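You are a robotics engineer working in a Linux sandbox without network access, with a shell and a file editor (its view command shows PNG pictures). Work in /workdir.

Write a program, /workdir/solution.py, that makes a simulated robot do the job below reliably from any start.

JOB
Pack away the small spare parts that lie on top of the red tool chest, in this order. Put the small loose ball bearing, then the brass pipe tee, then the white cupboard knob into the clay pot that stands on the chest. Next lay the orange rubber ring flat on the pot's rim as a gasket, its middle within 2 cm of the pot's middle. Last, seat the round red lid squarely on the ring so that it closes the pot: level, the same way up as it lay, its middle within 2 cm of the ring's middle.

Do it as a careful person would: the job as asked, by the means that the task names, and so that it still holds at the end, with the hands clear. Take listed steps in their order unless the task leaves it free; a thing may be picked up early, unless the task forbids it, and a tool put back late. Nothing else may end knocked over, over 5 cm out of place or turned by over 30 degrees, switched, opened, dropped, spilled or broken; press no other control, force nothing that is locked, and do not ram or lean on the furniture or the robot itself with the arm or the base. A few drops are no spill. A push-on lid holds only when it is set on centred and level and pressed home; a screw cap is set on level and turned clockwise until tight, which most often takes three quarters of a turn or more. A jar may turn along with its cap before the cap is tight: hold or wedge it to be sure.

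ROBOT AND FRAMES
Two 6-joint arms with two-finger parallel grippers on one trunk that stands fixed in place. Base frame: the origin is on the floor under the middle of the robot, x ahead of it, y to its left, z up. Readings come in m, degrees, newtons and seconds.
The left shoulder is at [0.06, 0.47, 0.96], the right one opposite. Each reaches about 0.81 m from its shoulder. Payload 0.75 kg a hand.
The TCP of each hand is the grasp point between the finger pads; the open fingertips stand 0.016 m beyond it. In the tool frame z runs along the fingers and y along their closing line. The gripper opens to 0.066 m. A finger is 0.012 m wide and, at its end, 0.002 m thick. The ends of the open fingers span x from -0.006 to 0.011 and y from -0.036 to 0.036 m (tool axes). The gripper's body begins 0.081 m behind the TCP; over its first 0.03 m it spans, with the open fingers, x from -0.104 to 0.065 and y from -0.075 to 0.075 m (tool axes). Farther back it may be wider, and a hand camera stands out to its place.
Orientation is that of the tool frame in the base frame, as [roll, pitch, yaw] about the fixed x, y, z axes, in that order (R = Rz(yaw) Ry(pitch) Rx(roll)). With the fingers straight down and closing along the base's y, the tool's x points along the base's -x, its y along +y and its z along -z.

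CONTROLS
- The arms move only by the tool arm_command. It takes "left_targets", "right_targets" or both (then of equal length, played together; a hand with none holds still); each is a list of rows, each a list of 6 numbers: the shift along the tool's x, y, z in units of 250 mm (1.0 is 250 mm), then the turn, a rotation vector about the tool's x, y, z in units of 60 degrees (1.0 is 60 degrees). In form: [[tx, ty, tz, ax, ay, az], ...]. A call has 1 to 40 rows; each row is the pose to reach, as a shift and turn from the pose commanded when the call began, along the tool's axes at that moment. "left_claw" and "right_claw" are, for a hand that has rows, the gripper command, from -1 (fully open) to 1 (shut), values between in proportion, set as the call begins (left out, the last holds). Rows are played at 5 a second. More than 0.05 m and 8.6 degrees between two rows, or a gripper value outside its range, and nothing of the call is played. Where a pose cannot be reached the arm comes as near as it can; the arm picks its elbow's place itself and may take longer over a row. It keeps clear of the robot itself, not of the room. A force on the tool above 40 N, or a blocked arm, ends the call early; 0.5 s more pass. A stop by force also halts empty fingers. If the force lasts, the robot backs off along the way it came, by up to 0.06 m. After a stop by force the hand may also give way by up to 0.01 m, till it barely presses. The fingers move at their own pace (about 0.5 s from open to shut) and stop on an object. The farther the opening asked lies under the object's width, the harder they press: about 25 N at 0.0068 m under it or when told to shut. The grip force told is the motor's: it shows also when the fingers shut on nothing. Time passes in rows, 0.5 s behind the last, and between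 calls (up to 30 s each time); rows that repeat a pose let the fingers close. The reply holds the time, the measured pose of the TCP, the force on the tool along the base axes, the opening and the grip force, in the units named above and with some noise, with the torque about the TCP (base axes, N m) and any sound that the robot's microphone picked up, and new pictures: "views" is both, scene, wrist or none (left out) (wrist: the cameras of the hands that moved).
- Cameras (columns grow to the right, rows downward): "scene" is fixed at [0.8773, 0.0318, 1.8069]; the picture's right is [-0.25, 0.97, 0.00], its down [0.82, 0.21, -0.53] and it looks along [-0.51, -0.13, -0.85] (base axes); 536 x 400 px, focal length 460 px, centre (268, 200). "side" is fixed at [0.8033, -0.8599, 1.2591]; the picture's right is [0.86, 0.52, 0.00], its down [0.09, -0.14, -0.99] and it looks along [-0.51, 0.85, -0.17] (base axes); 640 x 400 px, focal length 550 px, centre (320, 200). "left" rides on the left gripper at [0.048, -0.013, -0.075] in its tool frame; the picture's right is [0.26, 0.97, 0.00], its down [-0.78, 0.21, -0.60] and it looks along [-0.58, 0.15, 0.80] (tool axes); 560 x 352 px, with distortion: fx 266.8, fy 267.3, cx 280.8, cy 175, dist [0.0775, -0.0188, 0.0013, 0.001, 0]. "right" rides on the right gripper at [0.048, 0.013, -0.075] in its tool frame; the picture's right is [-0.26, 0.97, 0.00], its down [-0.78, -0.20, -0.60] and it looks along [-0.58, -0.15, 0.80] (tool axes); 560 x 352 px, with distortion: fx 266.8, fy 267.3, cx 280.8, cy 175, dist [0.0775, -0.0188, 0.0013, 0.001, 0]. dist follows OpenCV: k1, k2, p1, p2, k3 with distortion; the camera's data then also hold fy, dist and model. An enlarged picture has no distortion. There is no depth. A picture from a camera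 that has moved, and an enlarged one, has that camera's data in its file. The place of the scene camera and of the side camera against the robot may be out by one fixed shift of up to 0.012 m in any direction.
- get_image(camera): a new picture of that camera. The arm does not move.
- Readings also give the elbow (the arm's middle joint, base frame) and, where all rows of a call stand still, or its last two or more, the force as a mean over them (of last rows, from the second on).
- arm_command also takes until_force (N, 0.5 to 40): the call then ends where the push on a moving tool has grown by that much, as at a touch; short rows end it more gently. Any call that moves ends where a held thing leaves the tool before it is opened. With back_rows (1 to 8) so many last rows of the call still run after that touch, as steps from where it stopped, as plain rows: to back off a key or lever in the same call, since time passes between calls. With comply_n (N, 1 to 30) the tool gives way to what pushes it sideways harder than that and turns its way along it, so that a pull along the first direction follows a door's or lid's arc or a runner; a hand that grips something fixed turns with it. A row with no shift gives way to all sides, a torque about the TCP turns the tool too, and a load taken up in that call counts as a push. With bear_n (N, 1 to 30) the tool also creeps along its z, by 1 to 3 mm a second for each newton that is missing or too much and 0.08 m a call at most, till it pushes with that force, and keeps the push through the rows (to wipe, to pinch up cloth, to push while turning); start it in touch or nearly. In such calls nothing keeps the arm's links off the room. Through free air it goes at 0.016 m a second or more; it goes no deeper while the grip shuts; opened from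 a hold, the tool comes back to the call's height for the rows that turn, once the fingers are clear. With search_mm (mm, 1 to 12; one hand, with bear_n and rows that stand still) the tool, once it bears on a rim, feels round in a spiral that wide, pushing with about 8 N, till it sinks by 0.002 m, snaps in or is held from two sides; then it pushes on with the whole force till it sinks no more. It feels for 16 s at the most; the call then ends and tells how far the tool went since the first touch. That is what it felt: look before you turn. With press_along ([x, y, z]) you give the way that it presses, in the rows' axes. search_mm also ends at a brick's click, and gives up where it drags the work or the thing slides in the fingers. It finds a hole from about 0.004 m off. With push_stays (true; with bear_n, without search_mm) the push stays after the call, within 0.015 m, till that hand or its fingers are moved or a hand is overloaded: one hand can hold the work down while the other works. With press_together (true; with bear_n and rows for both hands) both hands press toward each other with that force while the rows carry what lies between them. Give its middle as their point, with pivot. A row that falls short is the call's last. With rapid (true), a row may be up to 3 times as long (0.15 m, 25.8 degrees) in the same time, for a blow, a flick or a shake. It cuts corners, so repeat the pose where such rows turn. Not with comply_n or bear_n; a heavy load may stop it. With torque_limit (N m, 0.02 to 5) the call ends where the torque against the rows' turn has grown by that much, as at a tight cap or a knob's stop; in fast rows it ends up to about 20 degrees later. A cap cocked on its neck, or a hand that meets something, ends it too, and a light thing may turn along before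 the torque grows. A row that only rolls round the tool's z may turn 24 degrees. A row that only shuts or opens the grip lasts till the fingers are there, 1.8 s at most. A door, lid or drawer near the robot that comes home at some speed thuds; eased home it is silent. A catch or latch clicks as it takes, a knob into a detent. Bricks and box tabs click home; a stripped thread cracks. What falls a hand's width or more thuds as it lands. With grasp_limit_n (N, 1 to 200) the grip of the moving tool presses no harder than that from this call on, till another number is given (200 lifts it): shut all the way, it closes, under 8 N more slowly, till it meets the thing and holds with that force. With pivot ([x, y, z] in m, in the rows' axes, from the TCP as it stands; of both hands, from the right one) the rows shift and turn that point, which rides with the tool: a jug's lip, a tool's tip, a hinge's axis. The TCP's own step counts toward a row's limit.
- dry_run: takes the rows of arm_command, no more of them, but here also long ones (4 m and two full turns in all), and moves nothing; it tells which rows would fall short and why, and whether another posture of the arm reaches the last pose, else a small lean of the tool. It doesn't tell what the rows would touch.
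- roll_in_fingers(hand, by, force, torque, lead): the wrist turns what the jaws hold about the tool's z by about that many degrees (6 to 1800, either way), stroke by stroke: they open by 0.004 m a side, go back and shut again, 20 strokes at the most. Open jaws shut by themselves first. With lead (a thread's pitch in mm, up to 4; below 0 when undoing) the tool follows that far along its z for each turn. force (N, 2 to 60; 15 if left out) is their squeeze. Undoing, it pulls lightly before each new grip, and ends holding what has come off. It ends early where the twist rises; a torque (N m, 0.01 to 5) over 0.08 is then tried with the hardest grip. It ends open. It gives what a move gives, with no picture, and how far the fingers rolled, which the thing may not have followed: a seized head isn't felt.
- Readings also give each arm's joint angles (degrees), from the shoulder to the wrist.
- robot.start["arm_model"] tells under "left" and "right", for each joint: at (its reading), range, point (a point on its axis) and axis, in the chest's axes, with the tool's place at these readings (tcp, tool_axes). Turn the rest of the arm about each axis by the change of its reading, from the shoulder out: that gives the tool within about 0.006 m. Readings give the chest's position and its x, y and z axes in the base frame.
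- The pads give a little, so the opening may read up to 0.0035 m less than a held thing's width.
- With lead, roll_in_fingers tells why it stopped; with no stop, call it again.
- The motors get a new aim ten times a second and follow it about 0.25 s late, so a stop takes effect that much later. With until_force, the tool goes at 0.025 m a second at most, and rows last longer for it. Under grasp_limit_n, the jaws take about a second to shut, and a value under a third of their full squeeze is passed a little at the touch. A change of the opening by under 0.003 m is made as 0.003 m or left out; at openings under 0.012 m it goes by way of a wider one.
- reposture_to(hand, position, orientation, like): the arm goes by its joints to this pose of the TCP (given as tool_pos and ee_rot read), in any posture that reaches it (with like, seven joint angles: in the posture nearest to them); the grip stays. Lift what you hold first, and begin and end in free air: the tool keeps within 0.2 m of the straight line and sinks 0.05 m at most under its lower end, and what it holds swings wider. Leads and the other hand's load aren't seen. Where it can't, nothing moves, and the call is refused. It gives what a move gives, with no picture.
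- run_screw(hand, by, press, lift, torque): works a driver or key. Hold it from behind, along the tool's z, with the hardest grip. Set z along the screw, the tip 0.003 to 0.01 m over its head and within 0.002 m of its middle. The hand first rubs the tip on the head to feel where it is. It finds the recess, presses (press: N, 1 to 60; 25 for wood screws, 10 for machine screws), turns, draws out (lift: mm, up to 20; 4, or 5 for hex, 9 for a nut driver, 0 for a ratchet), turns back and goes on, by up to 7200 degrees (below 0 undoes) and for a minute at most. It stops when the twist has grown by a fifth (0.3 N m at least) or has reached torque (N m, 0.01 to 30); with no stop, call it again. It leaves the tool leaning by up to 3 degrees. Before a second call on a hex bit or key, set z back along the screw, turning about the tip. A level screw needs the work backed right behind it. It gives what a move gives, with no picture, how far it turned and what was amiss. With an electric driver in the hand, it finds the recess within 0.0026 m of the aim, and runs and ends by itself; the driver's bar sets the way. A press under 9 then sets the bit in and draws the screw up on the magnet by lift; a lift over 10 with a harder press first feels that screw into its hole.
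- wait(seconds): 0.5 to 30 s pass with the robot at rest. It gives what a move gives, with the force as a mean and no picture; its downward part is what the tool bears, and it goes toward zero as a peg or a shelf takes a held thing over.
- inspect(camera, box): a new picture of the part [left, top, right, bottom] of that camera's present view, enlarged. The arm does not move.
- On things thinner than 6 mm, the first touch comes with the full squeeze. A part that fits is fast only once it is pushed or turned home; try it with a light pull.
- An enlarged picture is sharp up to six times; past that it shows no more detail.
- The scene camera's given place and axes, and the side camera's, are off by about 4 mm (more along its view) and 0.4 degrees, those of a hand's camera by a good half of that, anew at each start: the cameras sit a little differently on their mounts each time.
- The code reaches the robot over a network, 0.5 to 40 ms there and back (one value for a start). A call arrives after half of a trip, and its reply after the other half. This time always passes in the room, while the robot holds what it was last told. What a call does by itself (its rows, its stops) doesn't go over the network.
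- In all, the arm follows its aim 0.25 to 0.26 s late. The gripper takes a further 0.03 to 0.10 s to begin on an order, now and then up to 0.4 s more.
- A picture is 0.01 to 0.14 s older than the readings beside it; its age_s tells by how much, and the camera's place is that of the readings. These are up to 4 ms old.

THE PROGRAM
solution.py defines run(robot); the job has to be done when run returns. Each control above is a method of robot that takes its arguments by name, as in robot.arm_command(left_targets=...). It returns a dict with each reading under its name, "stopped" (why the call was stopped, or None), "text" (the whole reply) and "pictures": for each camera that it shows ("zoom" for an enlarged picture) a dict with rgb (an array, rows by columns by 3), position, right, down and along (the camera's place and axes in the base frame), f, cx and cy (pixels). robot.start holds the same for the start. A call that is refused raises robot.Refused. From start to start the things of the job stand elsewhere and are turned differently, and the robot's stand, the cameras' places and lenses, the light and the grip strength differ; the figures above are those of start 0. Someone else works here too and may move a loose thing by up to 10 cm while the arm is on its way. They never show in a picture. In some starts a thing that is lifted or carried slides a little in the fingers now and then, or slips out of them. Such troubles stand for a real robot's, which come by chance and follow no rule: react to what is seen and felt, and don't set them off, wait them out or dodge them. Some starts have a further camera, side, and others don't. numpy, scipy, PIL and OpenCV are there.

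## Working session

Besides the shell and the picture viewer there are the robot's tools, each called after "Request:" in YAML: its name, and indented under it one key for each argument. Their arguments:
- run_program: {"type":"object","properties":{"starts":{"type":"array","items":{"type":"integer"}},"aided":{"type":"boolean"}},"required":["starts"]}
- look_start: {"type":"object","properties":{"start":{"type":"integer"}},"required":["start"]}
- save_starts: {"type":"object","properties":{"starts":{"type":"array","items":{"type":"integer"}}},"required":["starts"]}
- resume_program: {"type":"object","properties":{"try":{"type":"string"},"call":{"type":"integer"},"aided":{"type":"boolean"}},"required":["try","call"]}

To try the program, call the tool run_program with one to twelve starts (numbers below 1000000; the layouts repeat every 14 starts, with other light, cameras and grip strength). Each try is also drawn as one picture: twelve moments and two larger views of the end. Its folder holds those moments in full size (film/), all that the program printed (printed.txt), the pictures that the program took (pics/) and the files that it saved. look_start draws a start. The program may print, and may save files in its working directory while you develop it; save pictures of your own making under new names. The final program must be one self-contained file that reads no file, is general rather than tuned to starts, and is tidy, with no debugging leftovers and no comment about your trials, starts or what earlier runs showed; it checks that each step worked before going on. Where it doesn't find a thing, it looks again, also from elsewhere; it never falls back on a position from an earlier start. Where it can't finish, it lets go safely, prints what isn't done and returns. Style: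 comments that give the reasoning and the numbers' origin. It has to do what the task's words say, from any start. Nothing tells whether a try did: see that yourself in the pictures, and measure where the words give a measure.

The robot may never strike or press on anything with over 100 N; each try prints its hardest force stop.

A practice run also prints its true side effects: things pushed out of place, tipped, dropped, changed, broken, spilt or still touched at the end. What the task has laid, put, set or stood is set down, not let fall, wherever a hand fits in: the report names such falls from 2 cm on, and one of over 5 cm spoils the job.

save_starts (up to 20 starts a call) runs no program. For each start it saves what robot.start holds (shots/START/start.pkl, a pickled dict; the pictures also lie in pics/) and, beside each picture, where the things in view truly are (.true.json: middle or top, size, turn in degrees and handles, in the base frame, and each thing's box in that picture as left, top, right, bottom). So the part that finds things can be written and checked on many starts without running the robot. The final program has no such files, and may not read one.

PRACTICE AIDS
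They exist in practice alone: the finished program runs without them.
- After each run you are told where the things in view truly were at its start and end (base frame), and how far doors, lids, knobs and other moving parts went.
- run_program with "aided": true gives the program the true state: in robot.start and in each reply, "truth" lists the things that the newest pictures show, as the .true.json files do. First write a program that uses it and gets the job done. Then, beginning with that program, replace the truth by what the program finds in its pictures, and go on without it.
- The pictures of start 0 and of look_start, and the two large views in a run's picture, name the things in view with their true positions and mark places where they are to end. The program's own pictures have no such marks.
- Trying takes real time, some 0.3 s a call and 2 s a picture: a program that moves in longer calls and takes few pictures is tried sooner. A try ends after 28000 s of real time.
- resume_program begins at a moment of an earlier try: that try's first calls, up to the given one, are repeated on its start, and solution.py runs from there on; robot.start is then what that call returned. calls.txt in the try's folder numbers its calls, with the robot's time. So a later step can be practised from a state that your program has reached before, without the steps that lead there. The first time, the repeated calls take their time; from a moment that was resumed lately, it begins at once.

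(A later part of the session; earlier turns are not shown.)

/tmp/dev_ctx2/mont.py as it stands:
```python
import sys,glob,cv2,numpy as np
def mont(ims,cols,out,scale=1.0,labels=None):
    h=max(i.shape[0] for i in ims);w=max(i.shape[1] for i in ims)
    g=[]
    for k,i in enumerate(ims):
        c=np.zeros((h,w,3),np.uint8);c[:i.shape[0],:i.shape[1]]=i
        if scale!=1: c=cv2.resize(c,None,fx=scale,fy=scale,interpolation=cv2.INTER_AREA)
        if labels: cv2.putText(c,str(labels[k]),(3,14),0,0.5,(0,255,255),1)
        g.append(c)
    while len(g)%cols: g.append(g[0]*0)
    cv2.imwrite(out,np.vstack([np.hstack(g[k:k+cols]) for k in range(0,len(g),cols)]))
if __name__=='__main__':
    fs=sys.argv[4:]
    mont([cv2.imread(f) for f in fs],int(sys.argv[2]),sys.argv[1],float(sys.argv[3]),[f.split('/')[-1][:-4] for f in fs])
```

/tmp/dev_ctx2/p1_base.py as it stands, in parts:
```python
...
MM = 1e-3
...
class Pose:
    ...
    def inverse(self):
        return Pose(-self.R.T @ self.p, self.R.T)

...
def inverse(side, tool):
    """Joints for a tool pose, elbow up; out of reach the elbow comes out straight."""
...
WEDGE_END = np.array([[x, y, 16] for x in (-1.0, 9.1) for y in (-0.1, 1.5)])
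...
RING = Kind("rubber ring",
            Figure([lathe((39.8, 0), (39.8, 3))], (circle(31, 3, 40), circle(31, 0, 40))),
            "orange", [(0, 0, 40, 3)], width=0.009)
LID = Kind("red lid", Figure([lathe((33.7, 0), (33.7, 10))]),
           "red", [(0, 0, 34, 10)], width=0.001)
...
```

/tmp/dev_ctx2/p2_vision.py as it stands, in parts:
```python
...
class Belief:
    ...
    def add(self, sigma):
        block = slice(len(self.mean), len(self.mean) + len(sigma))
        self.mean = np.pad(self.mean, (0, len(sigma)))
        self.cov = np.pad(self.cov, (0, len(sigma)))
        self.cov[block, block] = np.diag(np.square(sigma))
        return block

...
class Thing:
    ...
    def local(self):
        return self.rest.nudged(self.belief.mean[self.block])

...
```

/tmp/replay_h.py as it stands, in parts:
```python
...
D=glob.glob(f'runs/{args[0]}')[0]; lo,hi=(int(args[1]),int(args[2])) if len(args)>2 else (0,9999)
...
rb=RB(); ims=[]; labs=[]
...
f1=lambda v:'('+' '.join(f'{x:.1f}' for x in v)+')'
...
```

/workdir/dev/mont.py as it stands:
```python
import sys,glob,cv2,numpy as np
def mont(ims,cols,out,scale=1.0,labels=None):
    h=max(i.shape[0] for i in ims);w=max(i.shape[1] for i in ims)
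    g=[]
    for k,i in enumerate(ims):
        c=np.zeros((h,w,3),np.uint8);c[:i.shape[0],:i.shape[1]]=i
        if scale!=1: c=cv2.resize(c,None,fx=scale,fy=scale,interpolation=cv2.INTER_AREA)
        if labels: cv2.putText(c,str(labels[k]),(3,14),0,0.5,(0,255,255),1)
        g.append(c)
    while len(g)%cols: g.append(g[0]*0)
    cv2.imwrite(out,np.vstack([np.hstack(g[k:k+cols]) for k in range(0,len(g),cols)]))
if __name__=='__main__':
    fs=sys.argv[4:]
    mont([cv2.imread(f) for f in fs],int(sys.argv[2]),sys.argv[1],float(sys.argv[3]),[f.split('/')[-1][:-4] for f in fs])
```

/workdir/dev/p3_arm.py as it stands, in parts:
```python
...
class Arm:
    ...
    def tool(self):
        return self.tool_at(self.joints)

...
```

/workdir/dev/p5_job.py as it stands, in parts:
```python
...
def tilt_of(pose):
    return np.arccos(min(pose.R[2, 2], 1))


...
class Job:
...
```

Request:
run_program:
  starts: [0,1,2,4,5,6,8,9,10,11,12,13]
  aided: true

```text
start 0: the program ran to its end; ended at 687 s after 288 calls; force stops 1, the hardest at 40 N; side effects: none; picture: runs/009_start0/film.png
truly, at the start (base frame, m): ball bearing middle [0.389, -0.045, 0.903], turned 64.0 degrees; clay pot middle [0.487, 0.092, 0.934], turned -60.0 degrees; pipe tee middle [0.454, -0.007, 0.907], turned -172.0 degrees; cupboard knob middle [0.314, 0.015, 0.91], turned 145.0 degrees; rubber jar ring middle [0.588, 0.208, 0.899], turned 11.0 degrees; spare jar lid middle [0.331, 0.094, 0.903], turned 25.0 degrees; tool chest spanners drawer middle [0.453, 0.07, 0.817], slid to 0.0 (shut 0.0, open 0.304); bearing block middle [0.417, -0.17, 0.935], turned -98.0 degrees
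truly, at the end (base frame, m): ball bearing middle [0.485, 0.086, 0.909], turned 97.0 degrees; clay pot middle [0.487, 0.092, 0.934], turned -60.0 degrees; pipe tee middle [0.37, 0.016, 0.914], turned -4.0 degrees; cupboard knob middle [0.314, 0.015, 0.91], turned 145.0 degrees; rubber jar ring middle [0.588, 0.208, 0.899], turned 11.0 degrees; spare jar lid middle [0.331, 0.094, 0.903], turned 25.0 degrees
truly, parts that move: tool chest spanners drawer slides from 0 (shut) to 304 (open) mm: 0 at the start, 0 to 0 on the way, 0 at the end; tool chest sockets drawer slides from 0 (shut) to 304 (open) mm: 0 at the start, 0 to 0 on the way, 0 at the end; tool chest drivers drawer slides from 0 (shut) to 304 (open) mm: 0 at the start, 0 to 0 on the way, 0 at the end; tool chest pliers drawer slides from 0 (shut) to 304 (open) mm: 0 at the start, 0 to 0 on the way, 0 at the end; tool chest clamps drawer slides from 0 (shut) to 304 (open) mm: 0 at the start, 0 to 0 on the way, 0 at the end
pipe tee it has slipped out of the fingers
pipe tee it is not seen where it was
pipe tee it is not seen where it was
pipe tee it is not seen where it was
pipe tee the fingers missed it
pipe tee it lies otherwise than the grip was planned for
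pipe tee it is not seen where it was
pipe tee it is not seen where it was
pipe tee it is not seen where it was
pipe tee it lies otherwise than the grip was planned for
pipe tee it has slipped out of the fingers
pipe tee it is not seen where it was
Stopping: the pipe tee could not be put in its place.
Not in place: pipe tee, cupboard knob, rubber ring, red lid
calls 289 real 1119 cpu 242

start 1: the program ran to its end; ended at 299 s after 179 calls; force stops 0; side effects: none; picture: runs/009_start1/film.png
truly, at the start (base frame, m): ball bearing middle [0.365, -0.046, 0.903], turned 14.0 degrees; clay pot middle [0.535, 0.045, 0.934], turned -26.0 degrees; pipe tee middle [0.541, -0.047, 0.907], turned -142.0 degrees; cupboard knob middle [0.369, 0.006, 0.91], turned -5.0 degrees; rubber jar ring middle [0.628, 0.202, 0.899], turned -37.0 degrees; spare jar lid middle [0.383, 0.162, 0.903], turned -146.0 degrees; bearing block middle [0.538, -0.22, 0.935], turned -98.0 degrees; tool chest spanners drawer middle [0.503, 0.02, 0.817], slid to 0.0 (shut 0.0, open 0.304)
truly, at the end (base frame, m): ball bearing middle [0.542, 0.037, 0.909], turned 54.0 degrees; clay pot middle [0.536, 0.045, 0.934], turned -26.0 degrees; pipe tee middle [0.533, 0.049, 0.923], turned -143.0 degrees; cupboard knob middle [0.548, 0.031, 0.942], turned 30.0 degrees; rubber jar ring middle [0.537, 0.042, 0.971], turned -53.0 degrees; spare jar lid middle [0.536, 0.042, 0.978], turned -128.0 degrees
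truly, parts that move: tool chest spanners drawer slides from 0 (shut) to 304 (open) mm: 0 at the start, 0 to 0 on the way, 0 at the end; tool chest sockets drawer slides from 0 (shut) to 304 (open) mm: 0 at the start, 0 to 0 on the way, 0 at the end; tool chest drivers drawer slides from 0 (shut) to 304 (open) mm: 0 at the start, 0 to 0 on the way, 0 at the end; tool chest pliers drawer slides from 0 (shut) to 304 (open) mm: 0 at the start, 0 to 0 on the way, 0 at the end; tool chest clamps drawer slides from 0 (shut) to 304 (open) mm: 0 at the start, 0 to 0 on the way, 0 at the end
The three parts are in the pot, and ring and lid close it.
calls 180 real 488 cpu 29

start 2: the program ran to its end; ended at 332 s after 212 calls; force stops 0; side effects: none; picture: runs/009_start2/film.png
truly, at the start (base frame, m): ball bearing middle [0.441, -0.097, 0.903], turned -115.0 degrees; clay pot middle [0.499, 0.043, 0.934], turned -176.0 degrees; pipe tee middle [0.491, -0.123, 0.907], turned -86.0 degrees; cupboard knob middle [0.459, -0.04, 0.91], turned 139.0 degrees; rubber jar ring middle [0.414, 0.162, 0.899], turned -1.0 degrees; spare jar lid middle [0.468, 0.271, 0.903], turned 7.0 degrees; bearing block middle [0.45, -0.22, 0.935], turned -98.0 degrees; tool chest spanners drawer middle [0.453, 0.02, 0.817], slid to 0.0 (shut 0.0, open 0.304)
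truly, at the end (base frame, m): ball bearing middle [0.495, 0.039, 0.909], turned 83.0 degrees; clay pot middle [0.502, 0.045, 0.934], turned -178.0 degrees; pipe tee middle [0.509, 0.048, 0.922], turned -138.0 degrees; cupboard knob middle [0.514, 0.041, 0.944], turned 94.0 degrees; rubber jar ring middle [0.5, 0.043, 0.971], turned -2.0 degrees; spare jar lid middle [0.5, 0.043, 0.978], turned 7.0 degrees
truly, parts that move: tool chest spanners drawer slides from 0 (shut) to 304 (open) mm: 0 at the start, 0 to 0 on the way, 0 at the end; tool chest sockets drawer slides from 0 (shut) to 304 (open) mm: 0 at the start, 0 to 0 on the way, 0 at the end; tool chest drivers drawer slides from 0 (shut) to 304 (open) mm: 0 at the start, 0 to 0 on the way, 0 at the end; tool chest pliers drawer slides from 0 (shut) to 304 (open) mm: 0 at the start, 0 to 0 on the way, 0 at the end; tool chest clamps drawer slides from 0 (shut) to 304 (open) mm: 0 at the start, 0 to 0 on the way, 0 at the end
rubber ring it has slipped out of the fingers
The three parts are in the pot, and ring and lid close it.
calls 213 real 571 cpu 31

start 4: the program ran to its end; ended at 216 s after 133 calls; force stops 0; side effects: none; picture: runs/009_start4/film.png
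truly, at the start (base frame, m): ball bearing middle [0.319, -0.038, 0.903], turned 69.0 degrees; clay pot middle [0.504, 0.082, 0.934], turned 92.0 degrees; pipe tee middle [0.472, -0.01, 0.907], turned 96.0 degrees; cupboard knob middle [0.383, -0.033, 0.91], turned 54.0 degrees; rubber jar ring middle [0.639, 0.214, 0.899], turned 55.0 degrees; spare jar lid middle [0.464, 0.366, 0.903], turned 167.0 degrees; tool chest spanners drawer middle [0.453, 0.12, 0.817], slid to 0.0 (shut 0.0, open 0.304); bearing block middle [0.484, -0.12, 0.935], turned -98.0 degrees; tool chest sockets drawer middle [0.45, 0.12, 0.747], slid to 0.0 (shut 0.0, open 0.304)
truly, at the end (base frame, m): ball bearing middle [0.507, 0.079, 0.909], turned 94.0 degrees; clay pot middle [0.504, 0.082, 0.934], turned 92.0 degrees; pipe tee middle [0.499, 0.085, 0.923], turned 55.0 degrees; cupboard knob middle [0.51, 0.077, 0.944], turned 74.0 degrees; rubber jar ring middle [0.505, 0.082, 0.971], turned -104.0 degrees; spare jar lid middle [0.505, 0.078, 0.978], turned 148.0 degrees
truly, parts that move: tool chest spanners drawer slides from 0 (shut) to 304 (open) mm: 0 at the start, 0 to 0 on the way, 0 at the end; tool chest sockets drawer slides from 0 (shut) to 304 (open) mm: 0 at the start, 0 to 0 on the way, 0 at the end; tool chest drivers drawer slides from 0 (shut) to 304 (open) mm: 0 at the start, 0 to 0 on the way, 0 at the end; tool chest pliers drawer slides from 0 (shut) to 304 (open) mm: 0 at the start, 0 to 0 on the way, 0 at the end; tool chest clamps drawer slides from 0 (shut) to 304 (open) mm: 0 at the start, 0 to 0 on the way, 0 at the end
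rubber ring it has slipped out of the fingers
rubber ring it has slipped out of the fingers
The three parts are in the pot, and ring and lid close it.
calls 134 real 372 cpu 21

start 5: the program ran to its end; ended at 207 s after 131 calls; force stops 0; side effects: none; picture: runs/009_start5/film.png
truly, at the start (base frame, m): ball bearing middle [0.334, -0.124, 0.903], turned 2.0 degrees; clay pot middle [0.483, 0.048, 0.934], turned 61.0 degrees; pipe tee middle [0.446, -0.069, 0.907], turned -36.0 degrees; cupboard knob middle [0.384, 0.046, 0.91], turned -116.0 degrees; rubber jar ring middle [0.502, 0.192, 0.899], turned -123.0 degrees; spare jar lid middle [0.383, 0.193, 0.903], turned 50.0 degrees; bearing block middle [0.355, -0.22, 0.935], turned -98.0 degrees; tool chest spanners drawer middle [0.453, 0.02, 0.817], slid to 0.0 (shut 0.0, open 0.304)
truly, at the end (base frame, m): ball bearing middle [0.49, 0.046, 0.909], turned 9.0 degrees; clay pot middle [0.484, 0.049, 0.934], turned 60.0 degrees; pipe tee middle [0.485, 0.055, 0.923], turned -34.0 degrees; cupboard knob middle [0.495, 0.036, 0.944], turned -121.0 degrees; rubber jar ring middle [0.485, 0.046, 0.971], turned -126.0 degrees; spare jar lid middle [0.486, 0.046, 0.978], turned 54.0 degrees
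truly, parts that move: tool chest spanners drawer slides from 0 (shut) to 304 (open) mm: 0 at the start, 0 to 0 on the way, 0 at the end; tool chest sockets drawer slides from 0 (shut) to 304 (open) mm: 0 at the start, 0 to 0 on the way, 0 at the end; tool chest drivers drawer slides from 0 (shut) to 304 (open) mm: 0 at the start, 0 to 0 on the way, 0 at the end
The three parts are in the pot, and ring and lid close it.
calls 132 real 354 cpu 24

start 6: the program ran to its end; ended at 258 s after 147 calls; force stops 0; side effects: rubber jar ring was dropped, not set down; picture: runs/009_start6/film.png
truly, at the start (base frame, m): ball bearing middle [0.323, -0.148, 0.903], turned 8.0 degrees; clay pot middle [0.486, -0.06, 0.934], turned 90.0 degrees; pipe tee middle [0.477, -0.145, 0.907], turned -46.0 degrees; cupboard knob middle [0.416, -0.186, 0.91], turned 115.0 degrees; rubber jar ring middle [0.529, 0.202, 0.899], turned -110.0 degrees; spare jar lid middle [0.413, 0.164, 0.903], turned 53.0 degrees; bearing block middle [0.466, -0.32, 0.935], turned -98.0 degrees; tool chest spanners drawer middle [0.453, -0.08, 0.817], slid to 0.0 (shut 0.0, open 0.304)
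truly, at the end (base frame, m): ball bearing middle [0.482, -0.068, 0.909], turned 1.0 degrees; clay pot middle [0.487, -0.06, 0.934], turned 90.0 degrees; pipe tee middle [0.493, -0.054, 0.926], turned 48.0 degrees; cupboard knob middle [0.498, -0.07, 0.94], turned 150.0 degrees; rubber jar ring middle [0.487, -0.058, 0.971], turned -37.0 degrees; spare jar lid middle [0.488, -0.058, 0.978], turned 45.0 degrees; bearing block middle [0.466, -0.32, 0.935], turned -98.0 degrees
truly, parts that move: tool chest spanners drawer slides from 0 (shut) to 304 (open) mm: 0 at the start, 0 to 0 on the way, 0 at the end; tool chest sockets drawer slides from 0 (shut) to 304 (open) mm: 0 at the start, 0 to 0 on the way, 0 at the end; tool chest drivers drawer slides from 0 (shut) to 304 (open) mm: 0 at the start, 0 to 0 on the way, 0 at the end; tool chest pliers drawer slides from 0 (shut) to 304 (open) mm: 0 at the start, 0 to 0 on the way, 0 at the end; tool chest clamps drawer slides from 0 (shut) to 304 (open) mm: 0 at the start, 0 to 0 on the way, 0 at the end
rubber ring it has slipped out of the fingers
red lid it lies otherwise than the grip was planned for
The three parts are in the pot, and ring and lid close it.
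calls 148 real 458 cpu 23

start 8: the program ran to its end; ended at 277 s after 144 calls; force stops 0; side effects: none; picture: runs/009_start8/film.png
truly, at the start (base frame, m): ball bearing middle [0.313, -0.078, 0.903], turned -159.0 degrees; clay pot middle [0.494, -0.033, 0.934], turned 2.0 degrees; pipe tee middle [0.368, -0.026, 0.907], turned -160.0 degrees; cupboard knob middle [0.331, 0.074, 0.91], turned -94.0 degrees; rubber jar ring middle [0.511, 0.176, 0.899], turned 64.0 degrees; spare jar lid middle [0.393, 0.219, 0.903], turned 140.0 degrees; bearing block middle [0.39, -0.212, 0.935], turned -98.0 degrees; tool chest spanners drawer middle [0.453, 0.07, 0.817], slid to 0.0 (shut 0.0, open 0.304)
truly, at the end (base frame, m): ball bearing middle [0.503, -0.026, 0.917], turned 120.0 degrees; clay pot middle [0.494, -0.032, 0.934], turned 1.0 degrees; pipe tee middle [0.488, -0.038, 0.92], turned 118.0 degrees; cupboard knob middle [0.51, -0.024, 0.944], turned -100.0 degrees; rubber jar ring middle [0.494, -0.032, 0.971], turned 33.0 degrees; spare jar lid middle [0.494, -0.032, 0.978], turned 94.0 degrees
truly, parts that move: tool chest spanners drawer slides from 0 (shut) to 304 (open) mm: 0 at the start, 0 to 0 on the way, 0 at the end; tool chest sockets drawer slides from 0 (shut) to 304 (open) mm: 0 at the start, 0 to 0 on the way, 0 at the end; tool chest drivers drawer slides from 0 (shut) to 304 (open) mm: 0 at the start, 0 to 0 on the way, 0 at the end; tool chest pliers drawer slides from 0 (shut) to 304 (open) mm: 0 at the start, 0 to 0 on the way, 0 at the end; tool chest clamps drawer slides from 0 (shut) to 304 (open) mm: 0 at the start, 0 to 0 on the way, 0 at the end
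The three parts are in the pot, and ring and lid close it.
calls 145 real 452 cpu 21

start 9: the program ran to its end; ended at 688 s after 294 calls; force stops 0; side effects: none; picture: runs/009_start9/film.png
truly, at the start (base frame, m): ball bearing middle [0.332, -0.051, 0.903], turned 111.0 degrees; clay pot middle [0.462, 0.027, 0.934], turned 163.0 degrees; pipe tee middle [0.498, -0.098, 0.907], turned 153.0 degrees; cupboard knob middle [0.317, 0.012, 0.91], turned 158.0 degrees; rubber jar ring middle [0.48, 0.244, 0.899], turned 158.0 degrees; spare jar lid middle [0.316, 0.197, 0.903], turned -83.0 degrees; bearing block middle [0.39, -0.166, 0.935], turned -98.0 degrees; tool chest spanners drawer middle [0.453, 0.02, 0.817], slid to 0.0 (shut 0.0, open 0.304)
truly, at the end (base frame, m): ball bearing middle [0.451, 0.037, 0.918], turned -40.0 degrees; clay pot middle [0.462, 0.027, 0.934], turned 163.0 degrees; pipe tee middle [0.465, 0.023, 0.921], turned 173.0 degrees; cupboard knob middle [0.473, 0.014, 0.939], turned -149.0 degrees; rubber jar ring middle [0.462, 0.028, 0.971], turned 139.0 degrees; spare jar lid middle [0.316, 0.197, 0.903], turned -83.0 degrees
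truly, parts that move: tool chest spanners drawer slides from 0 (shut) to 304 (open) mm: 0 at the start, 0 to 0 on the way, 0 at the end; tool chest sockets drawer slides from 0 (shut) to 304 (open) mm: 0 at the start, 0 to 0 on the way, 0 at the end; tool chest drivers drawer slides from 0 (shut) to 304 (open) mm: 0 at the start, 0 to 0 on the way, 0 at the end; tool chest pliers drawer slides from 0 (shut) to 304 (open) mm: 0 at the start, 0 to 0 on the way, 0 at the end; tool chest clamps drawer slides from 0 (shut) to 304 (open) mm: 0 at the start, 0 to 0 on the way, 0 at the end
rubber ring the rubber ring is not seen where it was
rubber ring the rubber ring is not seen where it was
rubber ring the rubber ring is not seen where it was
rubber ring the rubber ring is not seen where it was
rubber ring the rubber ring is not seen where it was
rubber ring the rubber ring is not seen where it was
rubber ring the rubber ring is not seen where it was
rubber ring the rubber ring is not seen where it was
rubber ring the rubber ring is not seen where it was
rubber ring the rubber ring is not seen where it was
rubber ring the rubber ring is not seen where it was
Stopping: the rubber ring could not be put in its place.
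Not in place: rubber ring, red lid
calls 295 real 1266 cpu 407

start 10: the program ran to its end; ended at 239 s after 142 calls; force stops 0; side effects: none; picture: runs/009_start10/film.png
truly, at the start (base frame, m): ball bearing middle [0.321, -0.086, 0.903], turned 103.0 degrees; clay pot middle [0.503, -0.008, 0.934], turned 4.0 degrees; pipe tee middle [0.485, -0.115, 0.907], turned 51.0 degrees; cupboard knob middle [0.372, -0.014, 0.91], turned 31.0 degrees; rubber jar ring middle [0.663, 0.222, 0.899], turned -147.0 degrees; spare jar lid middle [0.519, 0.258, 0.903], turned 44.0 degrees; bearing block middle [0.472, -0.22, 0.935], turned -98.0 degrees; tool chest spanners drawer middle [0.453, 0.02, 0.817], slid to 0.0 (shut 0.0, open 0.304)
truly, at the end (base frame, m): ball bearing middle [0.501, -0.016, 0.909], turned -131.0 degrees; clay pot middle [0.505, -0.007, 0.934], turned 5.0 degrees; pipe tee middle [0.501, 0.001, 0.922], turned 67.0 degrees; cupboard knob middle [0.509, 0.007, 0.942], turned 12.0 degrees; rubber jar ring middle [0.505, -0.007, 0.971], turned -162.0 degrees; spare jar lid middle [0.505, -0.007, 0.978], turned 5.0 degrees
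truly, parts that move: tool chest spanners drawer slides from 0 (shut) to 304 (open) mm: 0 at the start, 0 to 0 on the way, 0 at the end; tool chest sockets drawer slides from 0 (shut) to 304 (open) mm: 0 at the start, 0 to 0 on the way, 0 at the end; tool chest drivers drawer slides from 0 (shut) to 304 (open) mm: 0 at the start, 0 to 0 on the way, 0 at the end; tool chest pliers drawer slides from 0 (shut) to 304 (open) mm: 0 at the start, 0 to 0 on the way, 0 at the end; tool chest clamps drawer slides from 0 (shut) to 304 (open) mm: 0 at the start, 0 to 0 on the way, 0 at the end
The three parts are in the pot, and ring and lid close it.
calls 143 real 398 cpu 24

start 11: the program ran to its end; ended at 245 s after 131 calls; force stops 0; side effects: none; picture: runs/009_start11/film.png
truly, at the start (base frame, m): ball bearing middle [0.334, 0.008, 0.903], turned -5.0 degrees; clay pot middle [0.433, 0.047, 0.934], turned -92.0 degrees; pipe tee middle [0.464, -0.069, 0.907], turned 37.0 degrees; cupboard knob middle [0.37, -0.059, 0.91], turned 93.0 degrees; rubber jar ring middle [0.601, 0.089, 0.899], turned 76.0 degrees; spare jar lid middle [0.387, 0.255, 0.903], turned 14.0 degrees; bearing block middle [0.448, -0.22, 0.935], turned -98.0 degrees; tool chest spanners drawer middle [0.453, 0.02, 0.817], slid to 0.0 (shut 0.0, open 0.304)
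truly, at the end (base frame, m): ball bearing middle [0.432, 0.045, 0.909], turned 16.0 degrees; clay pot middle [0.431, 0.047, 0.934], turned -90.0 degrees; pipe tee middle [0.427, 0.054, 0.923], turned 45.0 degrees; cupboard knob middle [0.44, 0.033, 0.94], turned 81.0 degrees; rubber jar ring middle [0.432, 0.047, 0.971], turned 73.0 degrees; spare jar lid middle [0.433, 0.047, 0.978], turned 4.0 degrees
truly, parts that move: tool chest spanners drawer slides from 0 (shut) to 304 (open) mm: 0 at the start, 0 to 0 on the way, 0 at the end; tool chest sockets drawer slides from 0 (shut) to 304 (open) mm: 0 at the start, 0 to 0 on the way, 0 at the end; tool chest drivers drawer slides from 0 (shut) to 304 (open) mm: 0 at the start, 0 to 0 on the way, 0 at the end; tool chest pliers drawer slides from 0 (shut) to 304 (open) mm: 0 at the start, 0 to 0 on the way, 0 at the end
cupboard knob it is not seen where it was
red lid the red lid is not seen where it was
red lid the red lid is not seen where it was
red lid the red lid is not seen where it was
red lid the red lid is not seen where it was
red lid the red lid is not seen where it was
The three parts are in the pot, and ring and lid close it.
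calls 132 real 421 cpu 60

start 12: the program ran to its end; ended at 217 s after 140 calls; force stops 0; side effects: none; picture: runs/009_start12/film.png
truly, at the start (base frame, m): ball bearing middle [0.311, 0.011, 0.903], turned -130.0 degrees; clay pot middle [0.394, 0.135, 0.934], turned 98.0 degrees; pipe tee middle [0.488, 0.027, 0.907], turned -124.0 degrees; cupboard knob middle [0.381, 0.025, 0.91], turned -160.0 degrees; rubber jar ring middle [0.636, 0.211, 0.899], turned -73.0 degrees; spare jar lid middle [0.5, 0.191, 0.903], turned 10.0 degrees; tool chest spanners drawer middle [0.453, 0.12, 0.817], slid to 0.0 (shut 0.0, open 0.304)
truly, at the end (base frame, m): ball bearing middle [0.395, 0.132, 0.909], turned -116.0 degrees; clay pot middle [0.395, 0.134, 0.934], turned 96.0 degrees; pipe tee middle [0.394, 0.132, 0.923], turned -124.0 degrees; cupboard knob middle [0.388, 0.134, 0.944], turned -155.0 degrees; rubber jar ring middle [0.396, 0.134, 0.971], turned -99.0 degrees; spare jar lid middle [0.395, 0.135, 0.978], turned 2.0 degrees
truly, parts that move: tool chest spanners drawer slides from 0 (shut) to 304 (open) mm: 0 at the start, 0 to 0 on the way, 0 at the end; tool chest sockets drawer slides from 0 (shut) to 304 (open) mm: 0 at the start, 0 to 0 on the way, 0 at the end; tool chest drivers drawer slides from 0 (shut) to 304 (open) mm: 0 at the start, 0 to 0 on the way, 0 at the end; tool chest pliers drawer slides from 0 (shut) to 304 (open) mm: 0 at the start, 0 to 0 on the way, 0 at the end; tool chest clamps drawer slides from 0 (shut) to 304 (open) mm: 0 at the start, 0 to 0 on the way, 0 at the end
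The three parts are in the pot, and ring and lid close it.
calls 141 real 394 cpu 28

start 13: the program ran to its end; ended at 188 s after 107 calls; force stops 0; side effects: none; picture: runs/009_start13/film.png
truly, at the start (base frame, m): ball bearing middle [0.458, -0.024, 0.903], turned 13.0 degrees; clay pot middle [0.427, 0.072, 0.934], turned 9.0 degrees; pipe tee middle [0.452, -0.082, 0.907], turned 169.0 degrees; cupboard knob middle [0.344, 0.098, 0.91], turned -123.0 degrees; rubber jar ring middle [0.484, 0.331, 0.899], turned 34.0 degrees; spare jar lid middle [0.332, 0.274, 0.903], turned -15.0 degrees; bearing block middle [0.39, -0.139, 0.935], turned -98.0 degrees; tool chest spanners drawer middle [0.453, 0.07, 0.817], slid to 0.0 (shut 0.0, open 0.304)
truly, at the end (base frame, m): ball bearing middle [0.43, 0.065, 0.909], turned 119.0 degrees; clay pot middle [0.427, 0.073, 0.934], turned 9.0 degrees; pipe tee middle [0.433, 0.07, 0.923], turned -127.0 degrees; cupboard knob middle [0.433, 0.068, 0.944], turned -147.0 degrees; rubber jar ring middle [0.426, 0.073, 0.971], turned -24.0 degrees; spare jar lid middle [0.426, 0.074, 0.978], turned -63.0 degrees
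truly, parts that move: tool chest spanners drawer slides from 0 (shut) to 304 (open) mm: 0 at the start, 0 to 0 on the way, 0 at the end; tool chest sockets drawer slides from 0 (shut) to 304 (open) mm: 0 at the start, 0 to 0 on the way, 0 at the end; tool chest drivers drawer slides from 0 (shut) to 304 (open) mm: 0 at the start, 0 to 0 on the way, 0 at the end; tool chest pliers drawer slides from 0 (shut) to 304 (open) mm: 0 at the start, 0 to 0 on the way, 0 at the end
The three parts are in the pot, and ring and lid close it.
calls 108 real 304 cpu 18
```

```bash
cd /workdir; cat > dev/slips.py <<'E'
"""slips.py RUN...: calls with a stop or a sound, with the calls before"""
import pickle,glob,sys,numpy as np
for p in sys.argv[1:]:
  for f in sorted(glob.glob(f'runs/{p}/log.pkl')):
    L=pickle.load(open(f,'rb'))
    for i,(n,k,r) in enumerate(L):
        if isinstance(r,str): print(f[5:-8],i,'REFUSED',r[:150]); continue
        if r.get('stopped') or r.get('heard'):
            side='left' if 'left_targets' in k else 'right'
            j=i
            while j>0 and not (isinstance(L[j][2],dict) and L[j][1].get(side+'_claw',0)==1): j-=1
            print(f[5:-8],i,side,(r.get('stopped') or '')[:62].replace('stopped in ',''),r.get('heard',''),f"of {len(k.get(side+'_targets',[]))} rows; shut at {j}, {r['time_s']-L[j][2]['time_s']:.1f}s ago, gap {L[j][2][side+'_finger_gap']} F {L[j][2][side+'_gripper_force']}; z {r[side+'_tool_pos'][2]-.914:.3f}")
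E
python3 dev/slips.py '00[6-9]*'
```

```text
006_start0 33 left row 5 (left hand): the force on the tool passed its  of 14 rows; shut at 30, 5.8s ago, gap 0.03 F 25.5; z 0.125
006_start0 59 left row 3 (left hand): the held thing left the tool; th  of 4 rows; shut at 58, 1.3s ago, gap 0.0182 F 25.1; z 0.031
008_start2 76 left row 6 (left hand): the held thing left the tool; th  of 8 rows; shut at 74, 3.4s ago, gap 0.0169 F 32.1; z 0.110
008_start8 128 left  thud of 9 rows; shut at 125, 6.1s ago, gap 0.0 F 19.4; z 0.122
009_start0 34 left row 6 (left hand): the held thing left the tool; th  of 9 rows; shut at 32, 3.5s ago, gap 0.03 F 25.0; z 0.104
009_start0 279 left row 3 (left hand): the force on the tool passed its  of 9 rows; shut at 277, 2.4s ago, gap 0.0331 F 25.2; z 0.030
009_start0 280 left row 7 (left hand): the held thing left the tool; th  of 16 rows; shut at 277, 4.7s ago, gap 0.0331 F 25.2; z 0.069
009_start2 89 left row 4 (left hand): the held thing left the tool; th  of 4 rows; shut at 82, 10.3s ago, gap 0.007 F 32.4; z 0.077
009_start4 76 left row 4 (left hand): the held thing left the tool; th thud of 9 rows; shut at 73, 5.4s ago, gap 0.007 F 33.0; z 0.120
009_start4 86 left row 7 (left hand): the held thing left the tool; th thud of 10 rows; shut at 83, 6.1s ago, gap 0.0073 F 32.9; z 0.126
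009_start6 91 right row 7 (right hand): the held thing left the tool; t  of 8 rows; shut at 88, 5.9s ago, gap 0.0084 F 32.6; z 0.125
```

```bash
cd /workdir; cat > dev/truth.py <<'E'
"""truth.py RUN name [first last]: how a thing's true pose changed"""
import pickle,glob,sys
L=pickle.load(open(glob.glob(f'runs/{sys.argv[1]}')[0]+'/log.pkl','rb')); lo,hi=map(int,sys.argv[3:5]) if len(sys.argv)>3 else (0,9999); last=None; out=[]
for i,(n,k,r) in enumerate(L):
    if isinstance(r,dict) and lo<=i<=hi:
        for t in r.get('truth',[]):
            if sys.argv[2] in t['name']:
                s=f"({t['centre'][0]*1e3:.0f} {t['centre'][1]*1e3:.0f} {t['centre'][2]*1e3-898:.0f}) y{t['yaw']:.0f} t{t['tilt']}"
                if s!=last: out.append(f'{i}:{s}')
                last=s
print(' | '.join(out))
E
python3 dev/truth.py 009_start0 tee; echo; python3 dev/truth.py 009_start2 'jar ring'; echo; python3 dev/truth.py 009_start4 'jar ring'; echo;  python3 dev/truth.py 009_start6 'jar ring'
```

```text
0:(454 -7 9) y-172 t0 | 32:(454 -8 9) y-172 t0 | 33:(454 -7 17) y-172 t0 | 34:(408 -5 15) y155 t90 | 155:(405 -12 16) y156 t90 | 156:(405 -12 15) y156 t90 | 277:(407 -13 16) y156 t90 | 278:(407 -12 27) y156 t90 | 279:(404 0 39) y157 t90 | 280:(370 16 16) y-4 t90

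0:(414 162 1) y-1 t0 | 82:(412 163 2) y-8 t0 | 83:(412 163 15) y-8 t0 | 84:(379 193 119) y-7 t0 | 85:(486 50 116) y4 t1 | 87:(504 44 89) y4 t1 | 89:(501 44 73) y1 t0 | 120:(502 44 74) y2 t1 | 122:(501 44 73) y1 t0 | 132:(501 45 73) y1 t0 | 133:(501 44 73) y1 t0 | 146:(502 45 73) y-1 t0 | 158:(502 44 73) y-1 t0 | 167:(502 45 74) y-1 t0 | 169:(502 45 73) y-1 t0 | 171:(502 45 73) y-2 t0 | 172:(502 45 74) y-2 t0 | 173:(502 45 73) y-2 t0 | 176:(503 46 74) y-2 t1 | 178:(501 43 73) y-2 t0 | 179:(500 43 73) y-2 t0

0:(639 214 1) y55 t0 | 73:(637 213 2) y52 t0 | 74:(639 213 28) y52 t1 | 75:(603 221 115) y52 t0 | 76:(613 256 1) y-87 t180 | 83:(618 252 2) y-79 t180 | 84:(616 253 8) y-79 t179 | 85:(587 263 121) y-79 t179 | 93:(546 151 2) y-101 t180 | 94:(544 152 11) y-101 t180 | 95:(517 168 122) y-100 t179 | 96:(496 89 122) y-104 t179 | 98:(504 81 90) y-104 t179 | 100:(505 83 81) y-104 t180 | 101:(505 82 73) y-104 t180

0:(529 202 1) y-110 t0 | 68:(529 202 2) y-110 t0 | 69:(528 202 12) y-109 t0 | 70:(505 219 124) y-109 t0 | 71:(344 45 122) y-140 t1 | 72:(361 16 18) y-140 t1 | 73:(362 12 14) y-140 t0 | 74:(361 16 7) y-140 t1 | 75:(361 16 12) y-140 t1 | 76:(361 15 2) y-140 t0 | 77:(361 16 1) y-140 t0 | 88:(364 16 2) y-139 t0 | 89:(362 11 12) y-147 t1 | 90:(339 -22 118) y-149 t1 | 91:(421 -87 1) y-32 t180 | 99:(421 -91 1) y-38 t180 | 100:(421 -91 9) y-38 t179 | 101:(394 -124 121) y-38 t179 | 102:(477 -68 121) y-36 t180 | 104:(487 -60 89) y-37 t179 | 105:(487 -60 88) y-37 t179 | 106:(486 -59 79) y-37 t180 | 107:(487 -62 84) y-37 t179 | 108:(487 -58 83) y-37 t179 | 109:(487 -59 73) y-37 t180 | 141:(488 -58 73) y-37 t180 | 142:(487 -58 73) y-37 t180
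```

```bash
cd /workdir; python3 dev/replay.py '009_start6' 62 101 2>&1| cut -c1-190 | grep -v "miss (" | grep -v "view scene" | tail -52
```

```text
63 left 6 rows tip (507.3 169.2 46.8) tilt 0 gap 66.1 F [-20.0, 13.0, -4.3] ring(-29.8 -22.2) 
  63 view left lid?0.00 ring+0.90 
64 left 6 rows tip (507.5 168.4 21.9) tilt 0 gap 24.8 F [22.7, -15.6, 4.2] ring(-27.4 -23.6) 
  64 view left lid?0.00 ring+0.89 pot?0.00 
65 left 5 rows tip (507.9 169.9 7.1) tilt 0 gap 24.8 F [23.9, -15.8, 0.6] ring(-26.5 -22.2) 
66 left 3 rows tip (506.4 169.3 10.4) tilt 0 gap 24.8 F [-1.2, 1.3, -8.1] ring(-28.1 -22.7) 
67 left 5 rows tip (507.3 168.1 -1.2) tilt 1 gap 24.8 F [-12.3, 7.9, 1.0] ring(-27.1 -24.0) 
68 left 4 rows tip (508.0 168.8 -1.5) tilt 1 gap 7.0 F [2.5, -1.3, 7.2] ring(-26.4 -23.3) 
69 left 4 rows tip (507.5 168.4 8.8) tilt 0 gap 7.0 F [0.4, -1.2, -8.0] lid(86.9 13.1) 
70 left 8 rows tip (484.8 186.3 120.9) tilt 0 gap 7.0 F [0.3, -0.9, -7.7] lid(64.2 31.0) 
  70 view left ring+0.85 lid+1.00 pot?0.14 ring@(12.3 278.1 121.3)t1 true(18.0 279.0 124.0)t0
71 left 11 rows tip (311.8 29.1 118.0) tilt 1 gap 7.0 F [4.8, -7.7, 5.1] lid(-108.7 -126.2) 
  71 view left ring+0.90 blk+0.88 ring@(-150.0 105.2 118.5)t1 true(-143.0 105.0 122.0)t1
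72 left 8 rows tip (329.2 1.3 14.5) tilt 0 gap 7.0 F [-11.5, 19.1, -1.7] lid(-91.0 -154.5) 
  72 view left ring+0.90 ring@(-133.7 76.0 15.0)t0 true(-126.0 76.0 18.0)t1
73 left 4 rows tip (329.9 -2.1 10.2) tilt 0 gap 7.0 F [1.7, -4.6, 6.0] pot(-167.2 65.4) 
74 left 3 rows tip (328.6 1.1 3.7) tilt 0 gap 7.0 F [10.9, -18.7, 1.9] lid(-91.6 -154.7) 
75 left 3 rows tip (328.3 1.8 8.3) tilt 0 gap 7.0 F [8.9, -16.9, -2.4] lid(-92.0 -154.0) 
76 left 4 rows tip (328.5 0.6 -1.5) tilt 0 gap 7.0 F [2.4, -2.4, 6.0] lid(-91.7 -155.2) 
  76 view left ring+0.95 ring@(-134.4 75.2 -0.8)t0 true(-126.0 75.0 2.0)t0
77 left 4 rows tip (327.0 0.2 -2.1) tilt 0 gap 17.8 F [-8.8, 14.0, 2.8] lid(-93.2 -155.6) 
78 left 4 rows tip (325.3 1.3 8.9) tilt 1 gap 18.2 F [0.3, 0.1, -8.4] ring(-37.3 -6.4) 
79 left 9 rows tip (309.8 27.6 120.5) tilt 0 gap 18.2 F [-0.1, -1.6, -8.3] ring(-52.9 19.9) 
80 left 4 rows tip (310.2 28.2 124.5) tilt 0 gap 66.1 F [5.4, -7.8, -1.5] ring(-52.4 20.6) 
  80 view left ring+0.97 pot?0.86 blk+0.86 
82 left 34 rows tip (245.1 614.9 186.8) tilt 15 gap 66.1 F [10.1, 6.6, 5.0] lid(-175.9 456.9) 
83 right 33 rows tip (313.4 -5.2 124.8) tilt 21 gap 66.1 F [-8.4, -15.5, -5.1] ring(-56.0 -15.2) 
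  83 view right ring+0.95 pot+0.64 lid+1.00 
84 right 7 rows tip (331.8 18.8 47.3) tilt 20 gap 66.1 F [-4.5, -7.3, 1.1] ring(-38.8 7.5) 
  84 view right ring+0.82 pot?0.08 lid+1.00 
85 right 6 rows tip (337.0 24.4 22.4) tilt 19 gap 25.2 F [-10.4, -16.9, -0.5] ring(-33.7 12.8) 
  85 view right ring+0.89 lid+1.00 
86 right 5 rows tip (339.5 28.3 9.6) tilt 20 gap 25.2 F [-4.2, -7.7, 3.2] ring(-31.2 16.8) 
87 right 4 rows tip (343.3 33.5 2.2) tilt 20 gap 25.2 F [-9.4, -15.6, -0.4] ring(-27.5 22.0) 
88 right 4 rows tip (344.3 34.1 2.6) tilt 21 gap 8.4 F [-10.1, -16.0, -0.3] ring(-26.5 22.7) 
89 right 4 rows tip (344.3 33.6 13.5) tilt 20 gap 7.3 F [5.3, 8.8, -5.3] lid(-77.9 -126.2) 
90 right 8 rows tip (323.0 0.7 120.1) tilt 21 gap 7.0 F [1.1, 0.6, -8.1] pot(-171.3 64.2) 
  90 view right ring+0.87 pot+0.80 lid+1.00 ring@(-145.9 37.0 116.5)t2 true(-148.0 38.0 118.0)t1
91 right 8 rows tip (461.0 -43.4 124.0) tilt 22 gap 0.0 F [-12.9, -13.5, -8.9] pot(-33.1 20.1) stopped in row 7 (right hand): the held thing left the tool; the comma
rubber ring it has slipped out of the fingers
94 right 9 rows tip (377.5 -97.0 126.3) tilt 21 gap 66.1 F [13.1, 14.4, 5.2] ring(-52.7 -5.7) 
  94 view right ring+0.97 pot+0.79 
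95 right 7 rows tip (395.2 -79.8 46.7) tilt 20 gap 66.1 F [0.9, 1.6, 6.0] ring(-35.0 11.4) 
  95 view right ring+0.91 pot+0.88 
96 right 6 rows tip (399.3 -71.5 24.2) tilt 20 gap 25.2 F [-10.6, -12.4, -2.5] ring(-31.0 19.8) 
  96 view right ring+0.88 pot+0.67 
97 right 5 rows tip (403.4 -69.6 9.5) tilt 20 gap 25.2 F [2.0, 2.8, 6.5] ring(-26.9 21.7) 
98 right 4 rows tip (405.5 -66.1 1.8) tilt 20 gap 25.2 F [-3.9, -5.6, 8.4] ring(-24.8 25.2) 
99 right 4 rows tip (407.7 -66.4 1.9) tilt 20 gap 7.3 F [-1.4, -3.3, 9.6] ring(-22.6 24.9) 
100 right 4 rows tip (407.2 -66.6 10.3) tilt 20 gap 7.3 F [1.5, 1.3, -8.5] pot(-86.7 -3.4) 
101 right 9 rows tip (380.8 -99.1 121.7) tilt 20 gap 7.3 F [1.4, 1.2, -8.5] pot(-113.1 -35.9) 
  101 view right ring+0.95 pot+0.73 ring@(-91.8 -62.9 119.1)t2 true(-93.0 -64.0 121.0)t179
```

View /tmp/a.png

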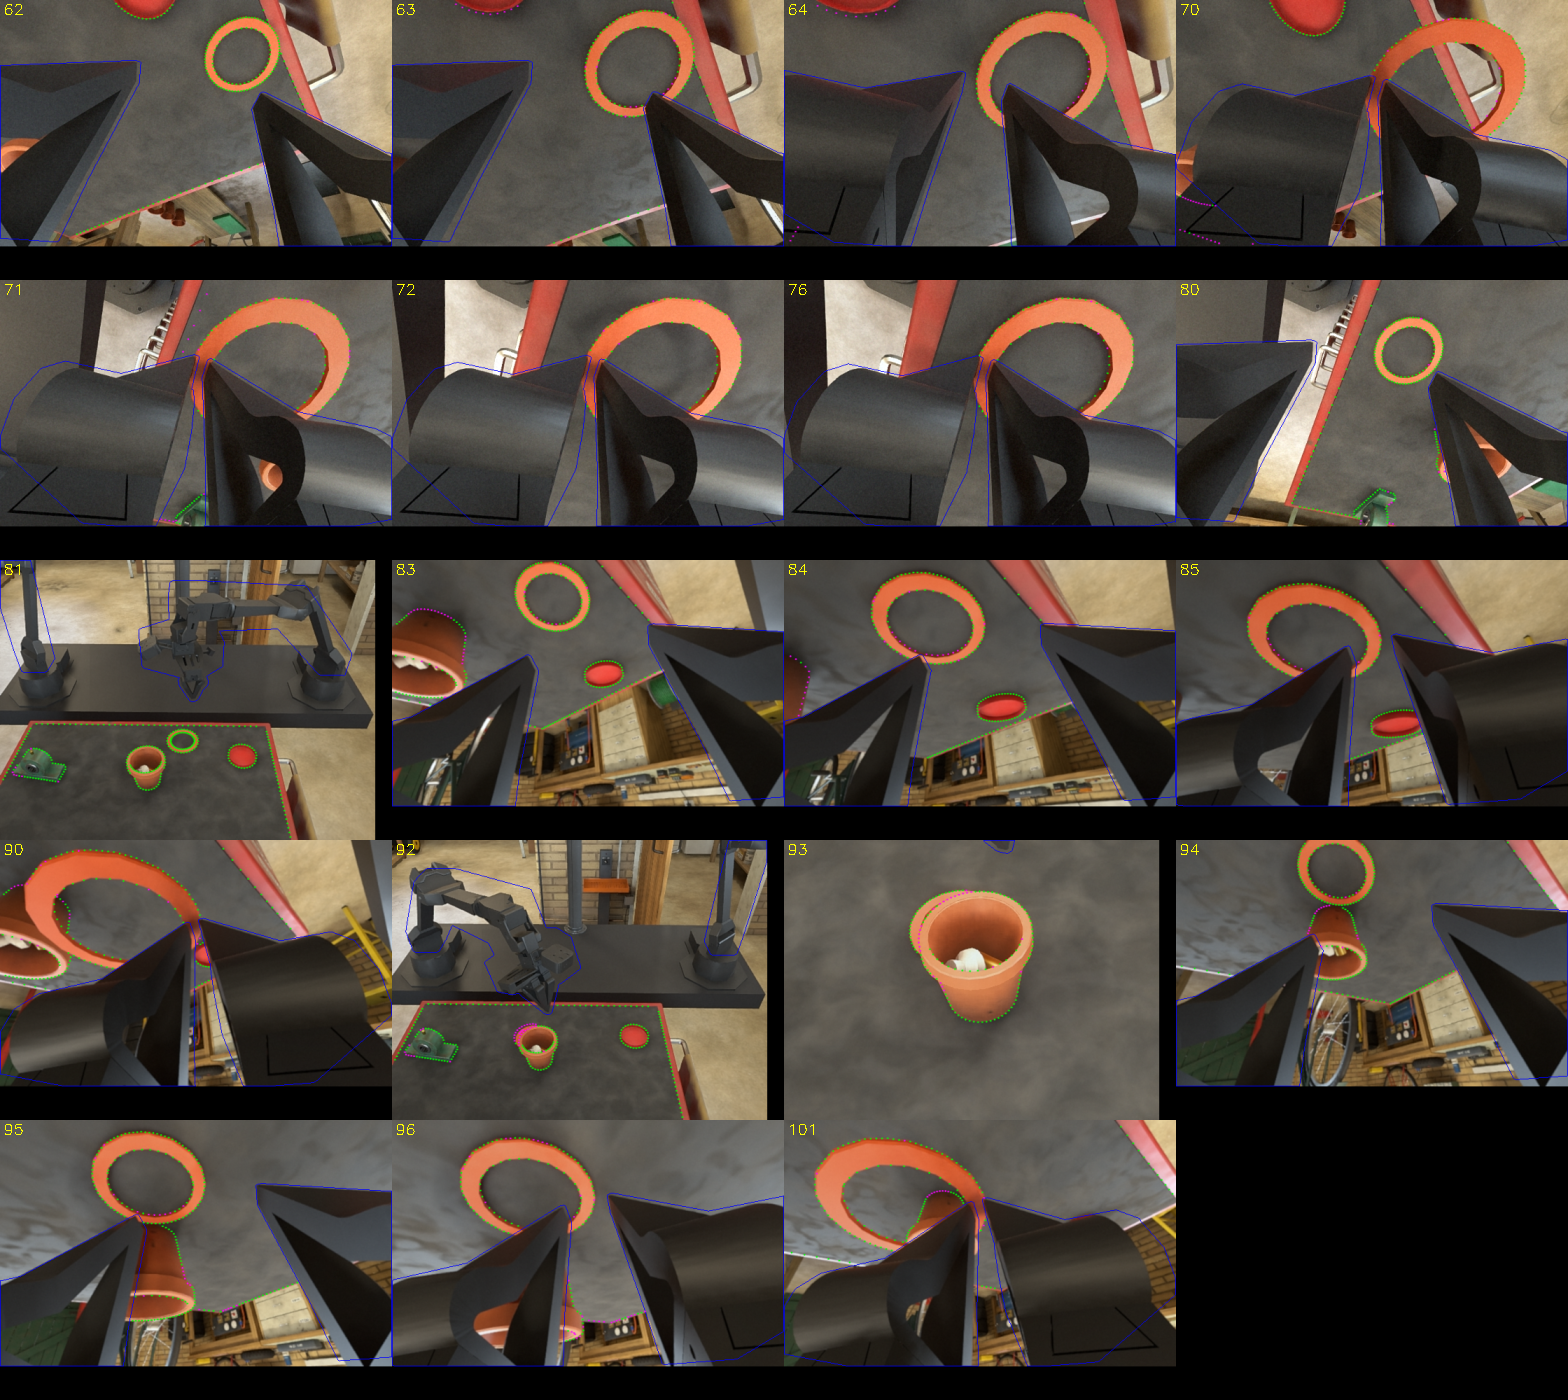

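```bash
cd /workdir; cp /tmp/replay_h.py dev/replay_h.py; cat > /tmp/hook.py <<'E'
_ch=Job.check_hold; done=set()
def ch(s,t):
    if t.kind in(RING,LID) and t.holder and id(t.rest) not in done:
        done.add(id(t.rest)); keep.append(t.rest)
        ends=t.local.inverse()(WEDGE_END[[0,2]]*MM*[1,0,1])
        print(D[5:],rb.i,t.kind.name,f"tilt {np.degrees(np.arccos(-t.holder.tool.R[2,2])):.0f} ends z {f1(ends[:,2]*1e3)} gap {t.holder.gap*1e3:.1f} t{np.degrees(tilt_of(t.pose)):.0f}")
    return _ch(s,t)
keep=[]
Job.check_hold=ch
E
for s in 1 2 4 5 6 8 10 11 12 13; do echo 009_start$s; done | xargs -P2 -I{} sh -c 'python3 dev/replay_h.py {} -q 2>&1 | grep ends' | sort -k3,4 -s
```

```text
009_start2 103 red lid tilt 28 ends z (6.0 1.2) gap 1.0 t2
009_start2 134 red lid tilt 27 ends z (8.0 3.3) gap 0.0 t1
009_start2 160 red lid tilt 27 ends z (6.6 1.8) gap 0.0 t1
009_start2 192 red lid tilt 29 ends z (12.4 7.5) gap 0.0 t1
009_start1 119 red lid tilt 32 ends z (6.9 1.6) gap 0.0 t0
009_start1 139 red lid tilt 31 ends z (6.6 1.2) gap 0.0 t1
009_start1 165 red lid tilt 31 ends z (6.6 1.2) gap 0.0 t2
009_start4 117 red lid tilt 20 ends z (5.0 1.6) gap 0.0 t1
009_start5 93 red lid tilt 21 ends z (5.0 1.5) gap 0.0 t1
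009_start5 117 red lid tilt 24 ends z (5.7 1.5) gap 0.0 t0
009_start6 131 red lid tilt 35 ends z (8.8 2.8) gap 0.0 t1
009_start8 111 red lid tilt 0 ends z (1.6 1.8) gap 0.0 t1
009_start8 129 red lid tilt 28 ends z (6.5 1.7) gap 0.0 t1
009_start10 95 red lid tilt 36 ends z (6.8 0.8) gap 1.5 t2
009_start10 128 red lid tilt 34 ends z (8.1 2.1) gap 0.0 t2
009_start12 101 red lid tilt 1 ends z (2.3 2.4) gap 0.0 t2
009_start12 121 red lid tilt 0 ends z (1.5 1.7) gap 0.0 t1
009_start11 96 red lid tilt 12 ends z (4.2 2.1) gap 0.0 t1
009_start13 92 red lid tilt 1 ends z (-0.7 -0.7) gap 1.9 t2
009_start2 84 rubber ring tilt 24 ends z (4.9 0.7) gap 7.0 t1
009_start1 93 rubber ring tilt 27 ends z (4.0 -0.7) gap 7.2 t2
009_start4 75 rubber ring tilt 20 ends z (5.6 2.1) gap 7.0 t0
009_start4 85 rubber ring tilt 16 ends z (3.3 0.4) gap 7.3 t1
009_start4 95 rubber ring tilt 16 ends z (3.0 0.0) gap 8.3 t1
009_start5 70 rubber ring tilt 21 ends z (3.6 -0.0) gap 7.0 t0
009_start6 70 rubber ring tilt 0 ends z (-0.7 -0.7) gap 7.0 t1
009_start6 90 rubber ring tilt 21 ends z (4.4 0.7) gap 7.0 t2
009_start6 101 rubber ring tilt 20 ends z (3.5 -0.0) gap 7.3 t2
009_start8 68 rubber ring tilt 1 ends z (-0.9 -0.9) gap 9.0 t1
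009_start8 86 rubber ring tilt 23 ends z (4.4 0.2) gap 7.7 t2
009_start10 71 rubber ring tilt 32 ends z (5.1 -0.3) gap 7.4 t1
009_start12 69 rubber ring tilt 24 ends z (5.1 1.0) gap 7.3 t1
009_start11 74 rubber ring tilt 29 ends z (5.8 1.0) gap 7.0 t1
009_start13 70 rubber ring tilt 1 ends z (-0.6 -0.7) gap 7.4 t2
```

```bash
cd /workdir; python3 dev/replay.py '009_start0' 33 47 -raw 2>&1| cut -c1-190 | grep -v "miss (" | tail -5
```

```text
  46 view scene pot+0.92 tee?0.38 blk+1.00 lid+1.00 
  46 view scene pot+0.92 tee+0.64 blk+1.00 lid+1.00 
  46 view scene pot+0.94 tee?0.13 blk+1.00 lid+1.00 
  46 view scene pot+0.94 tee?0.09 blk+1.00 lid+1.00 
  47 view scene pot+0.93 lid+0.75 knob+0.74 
```

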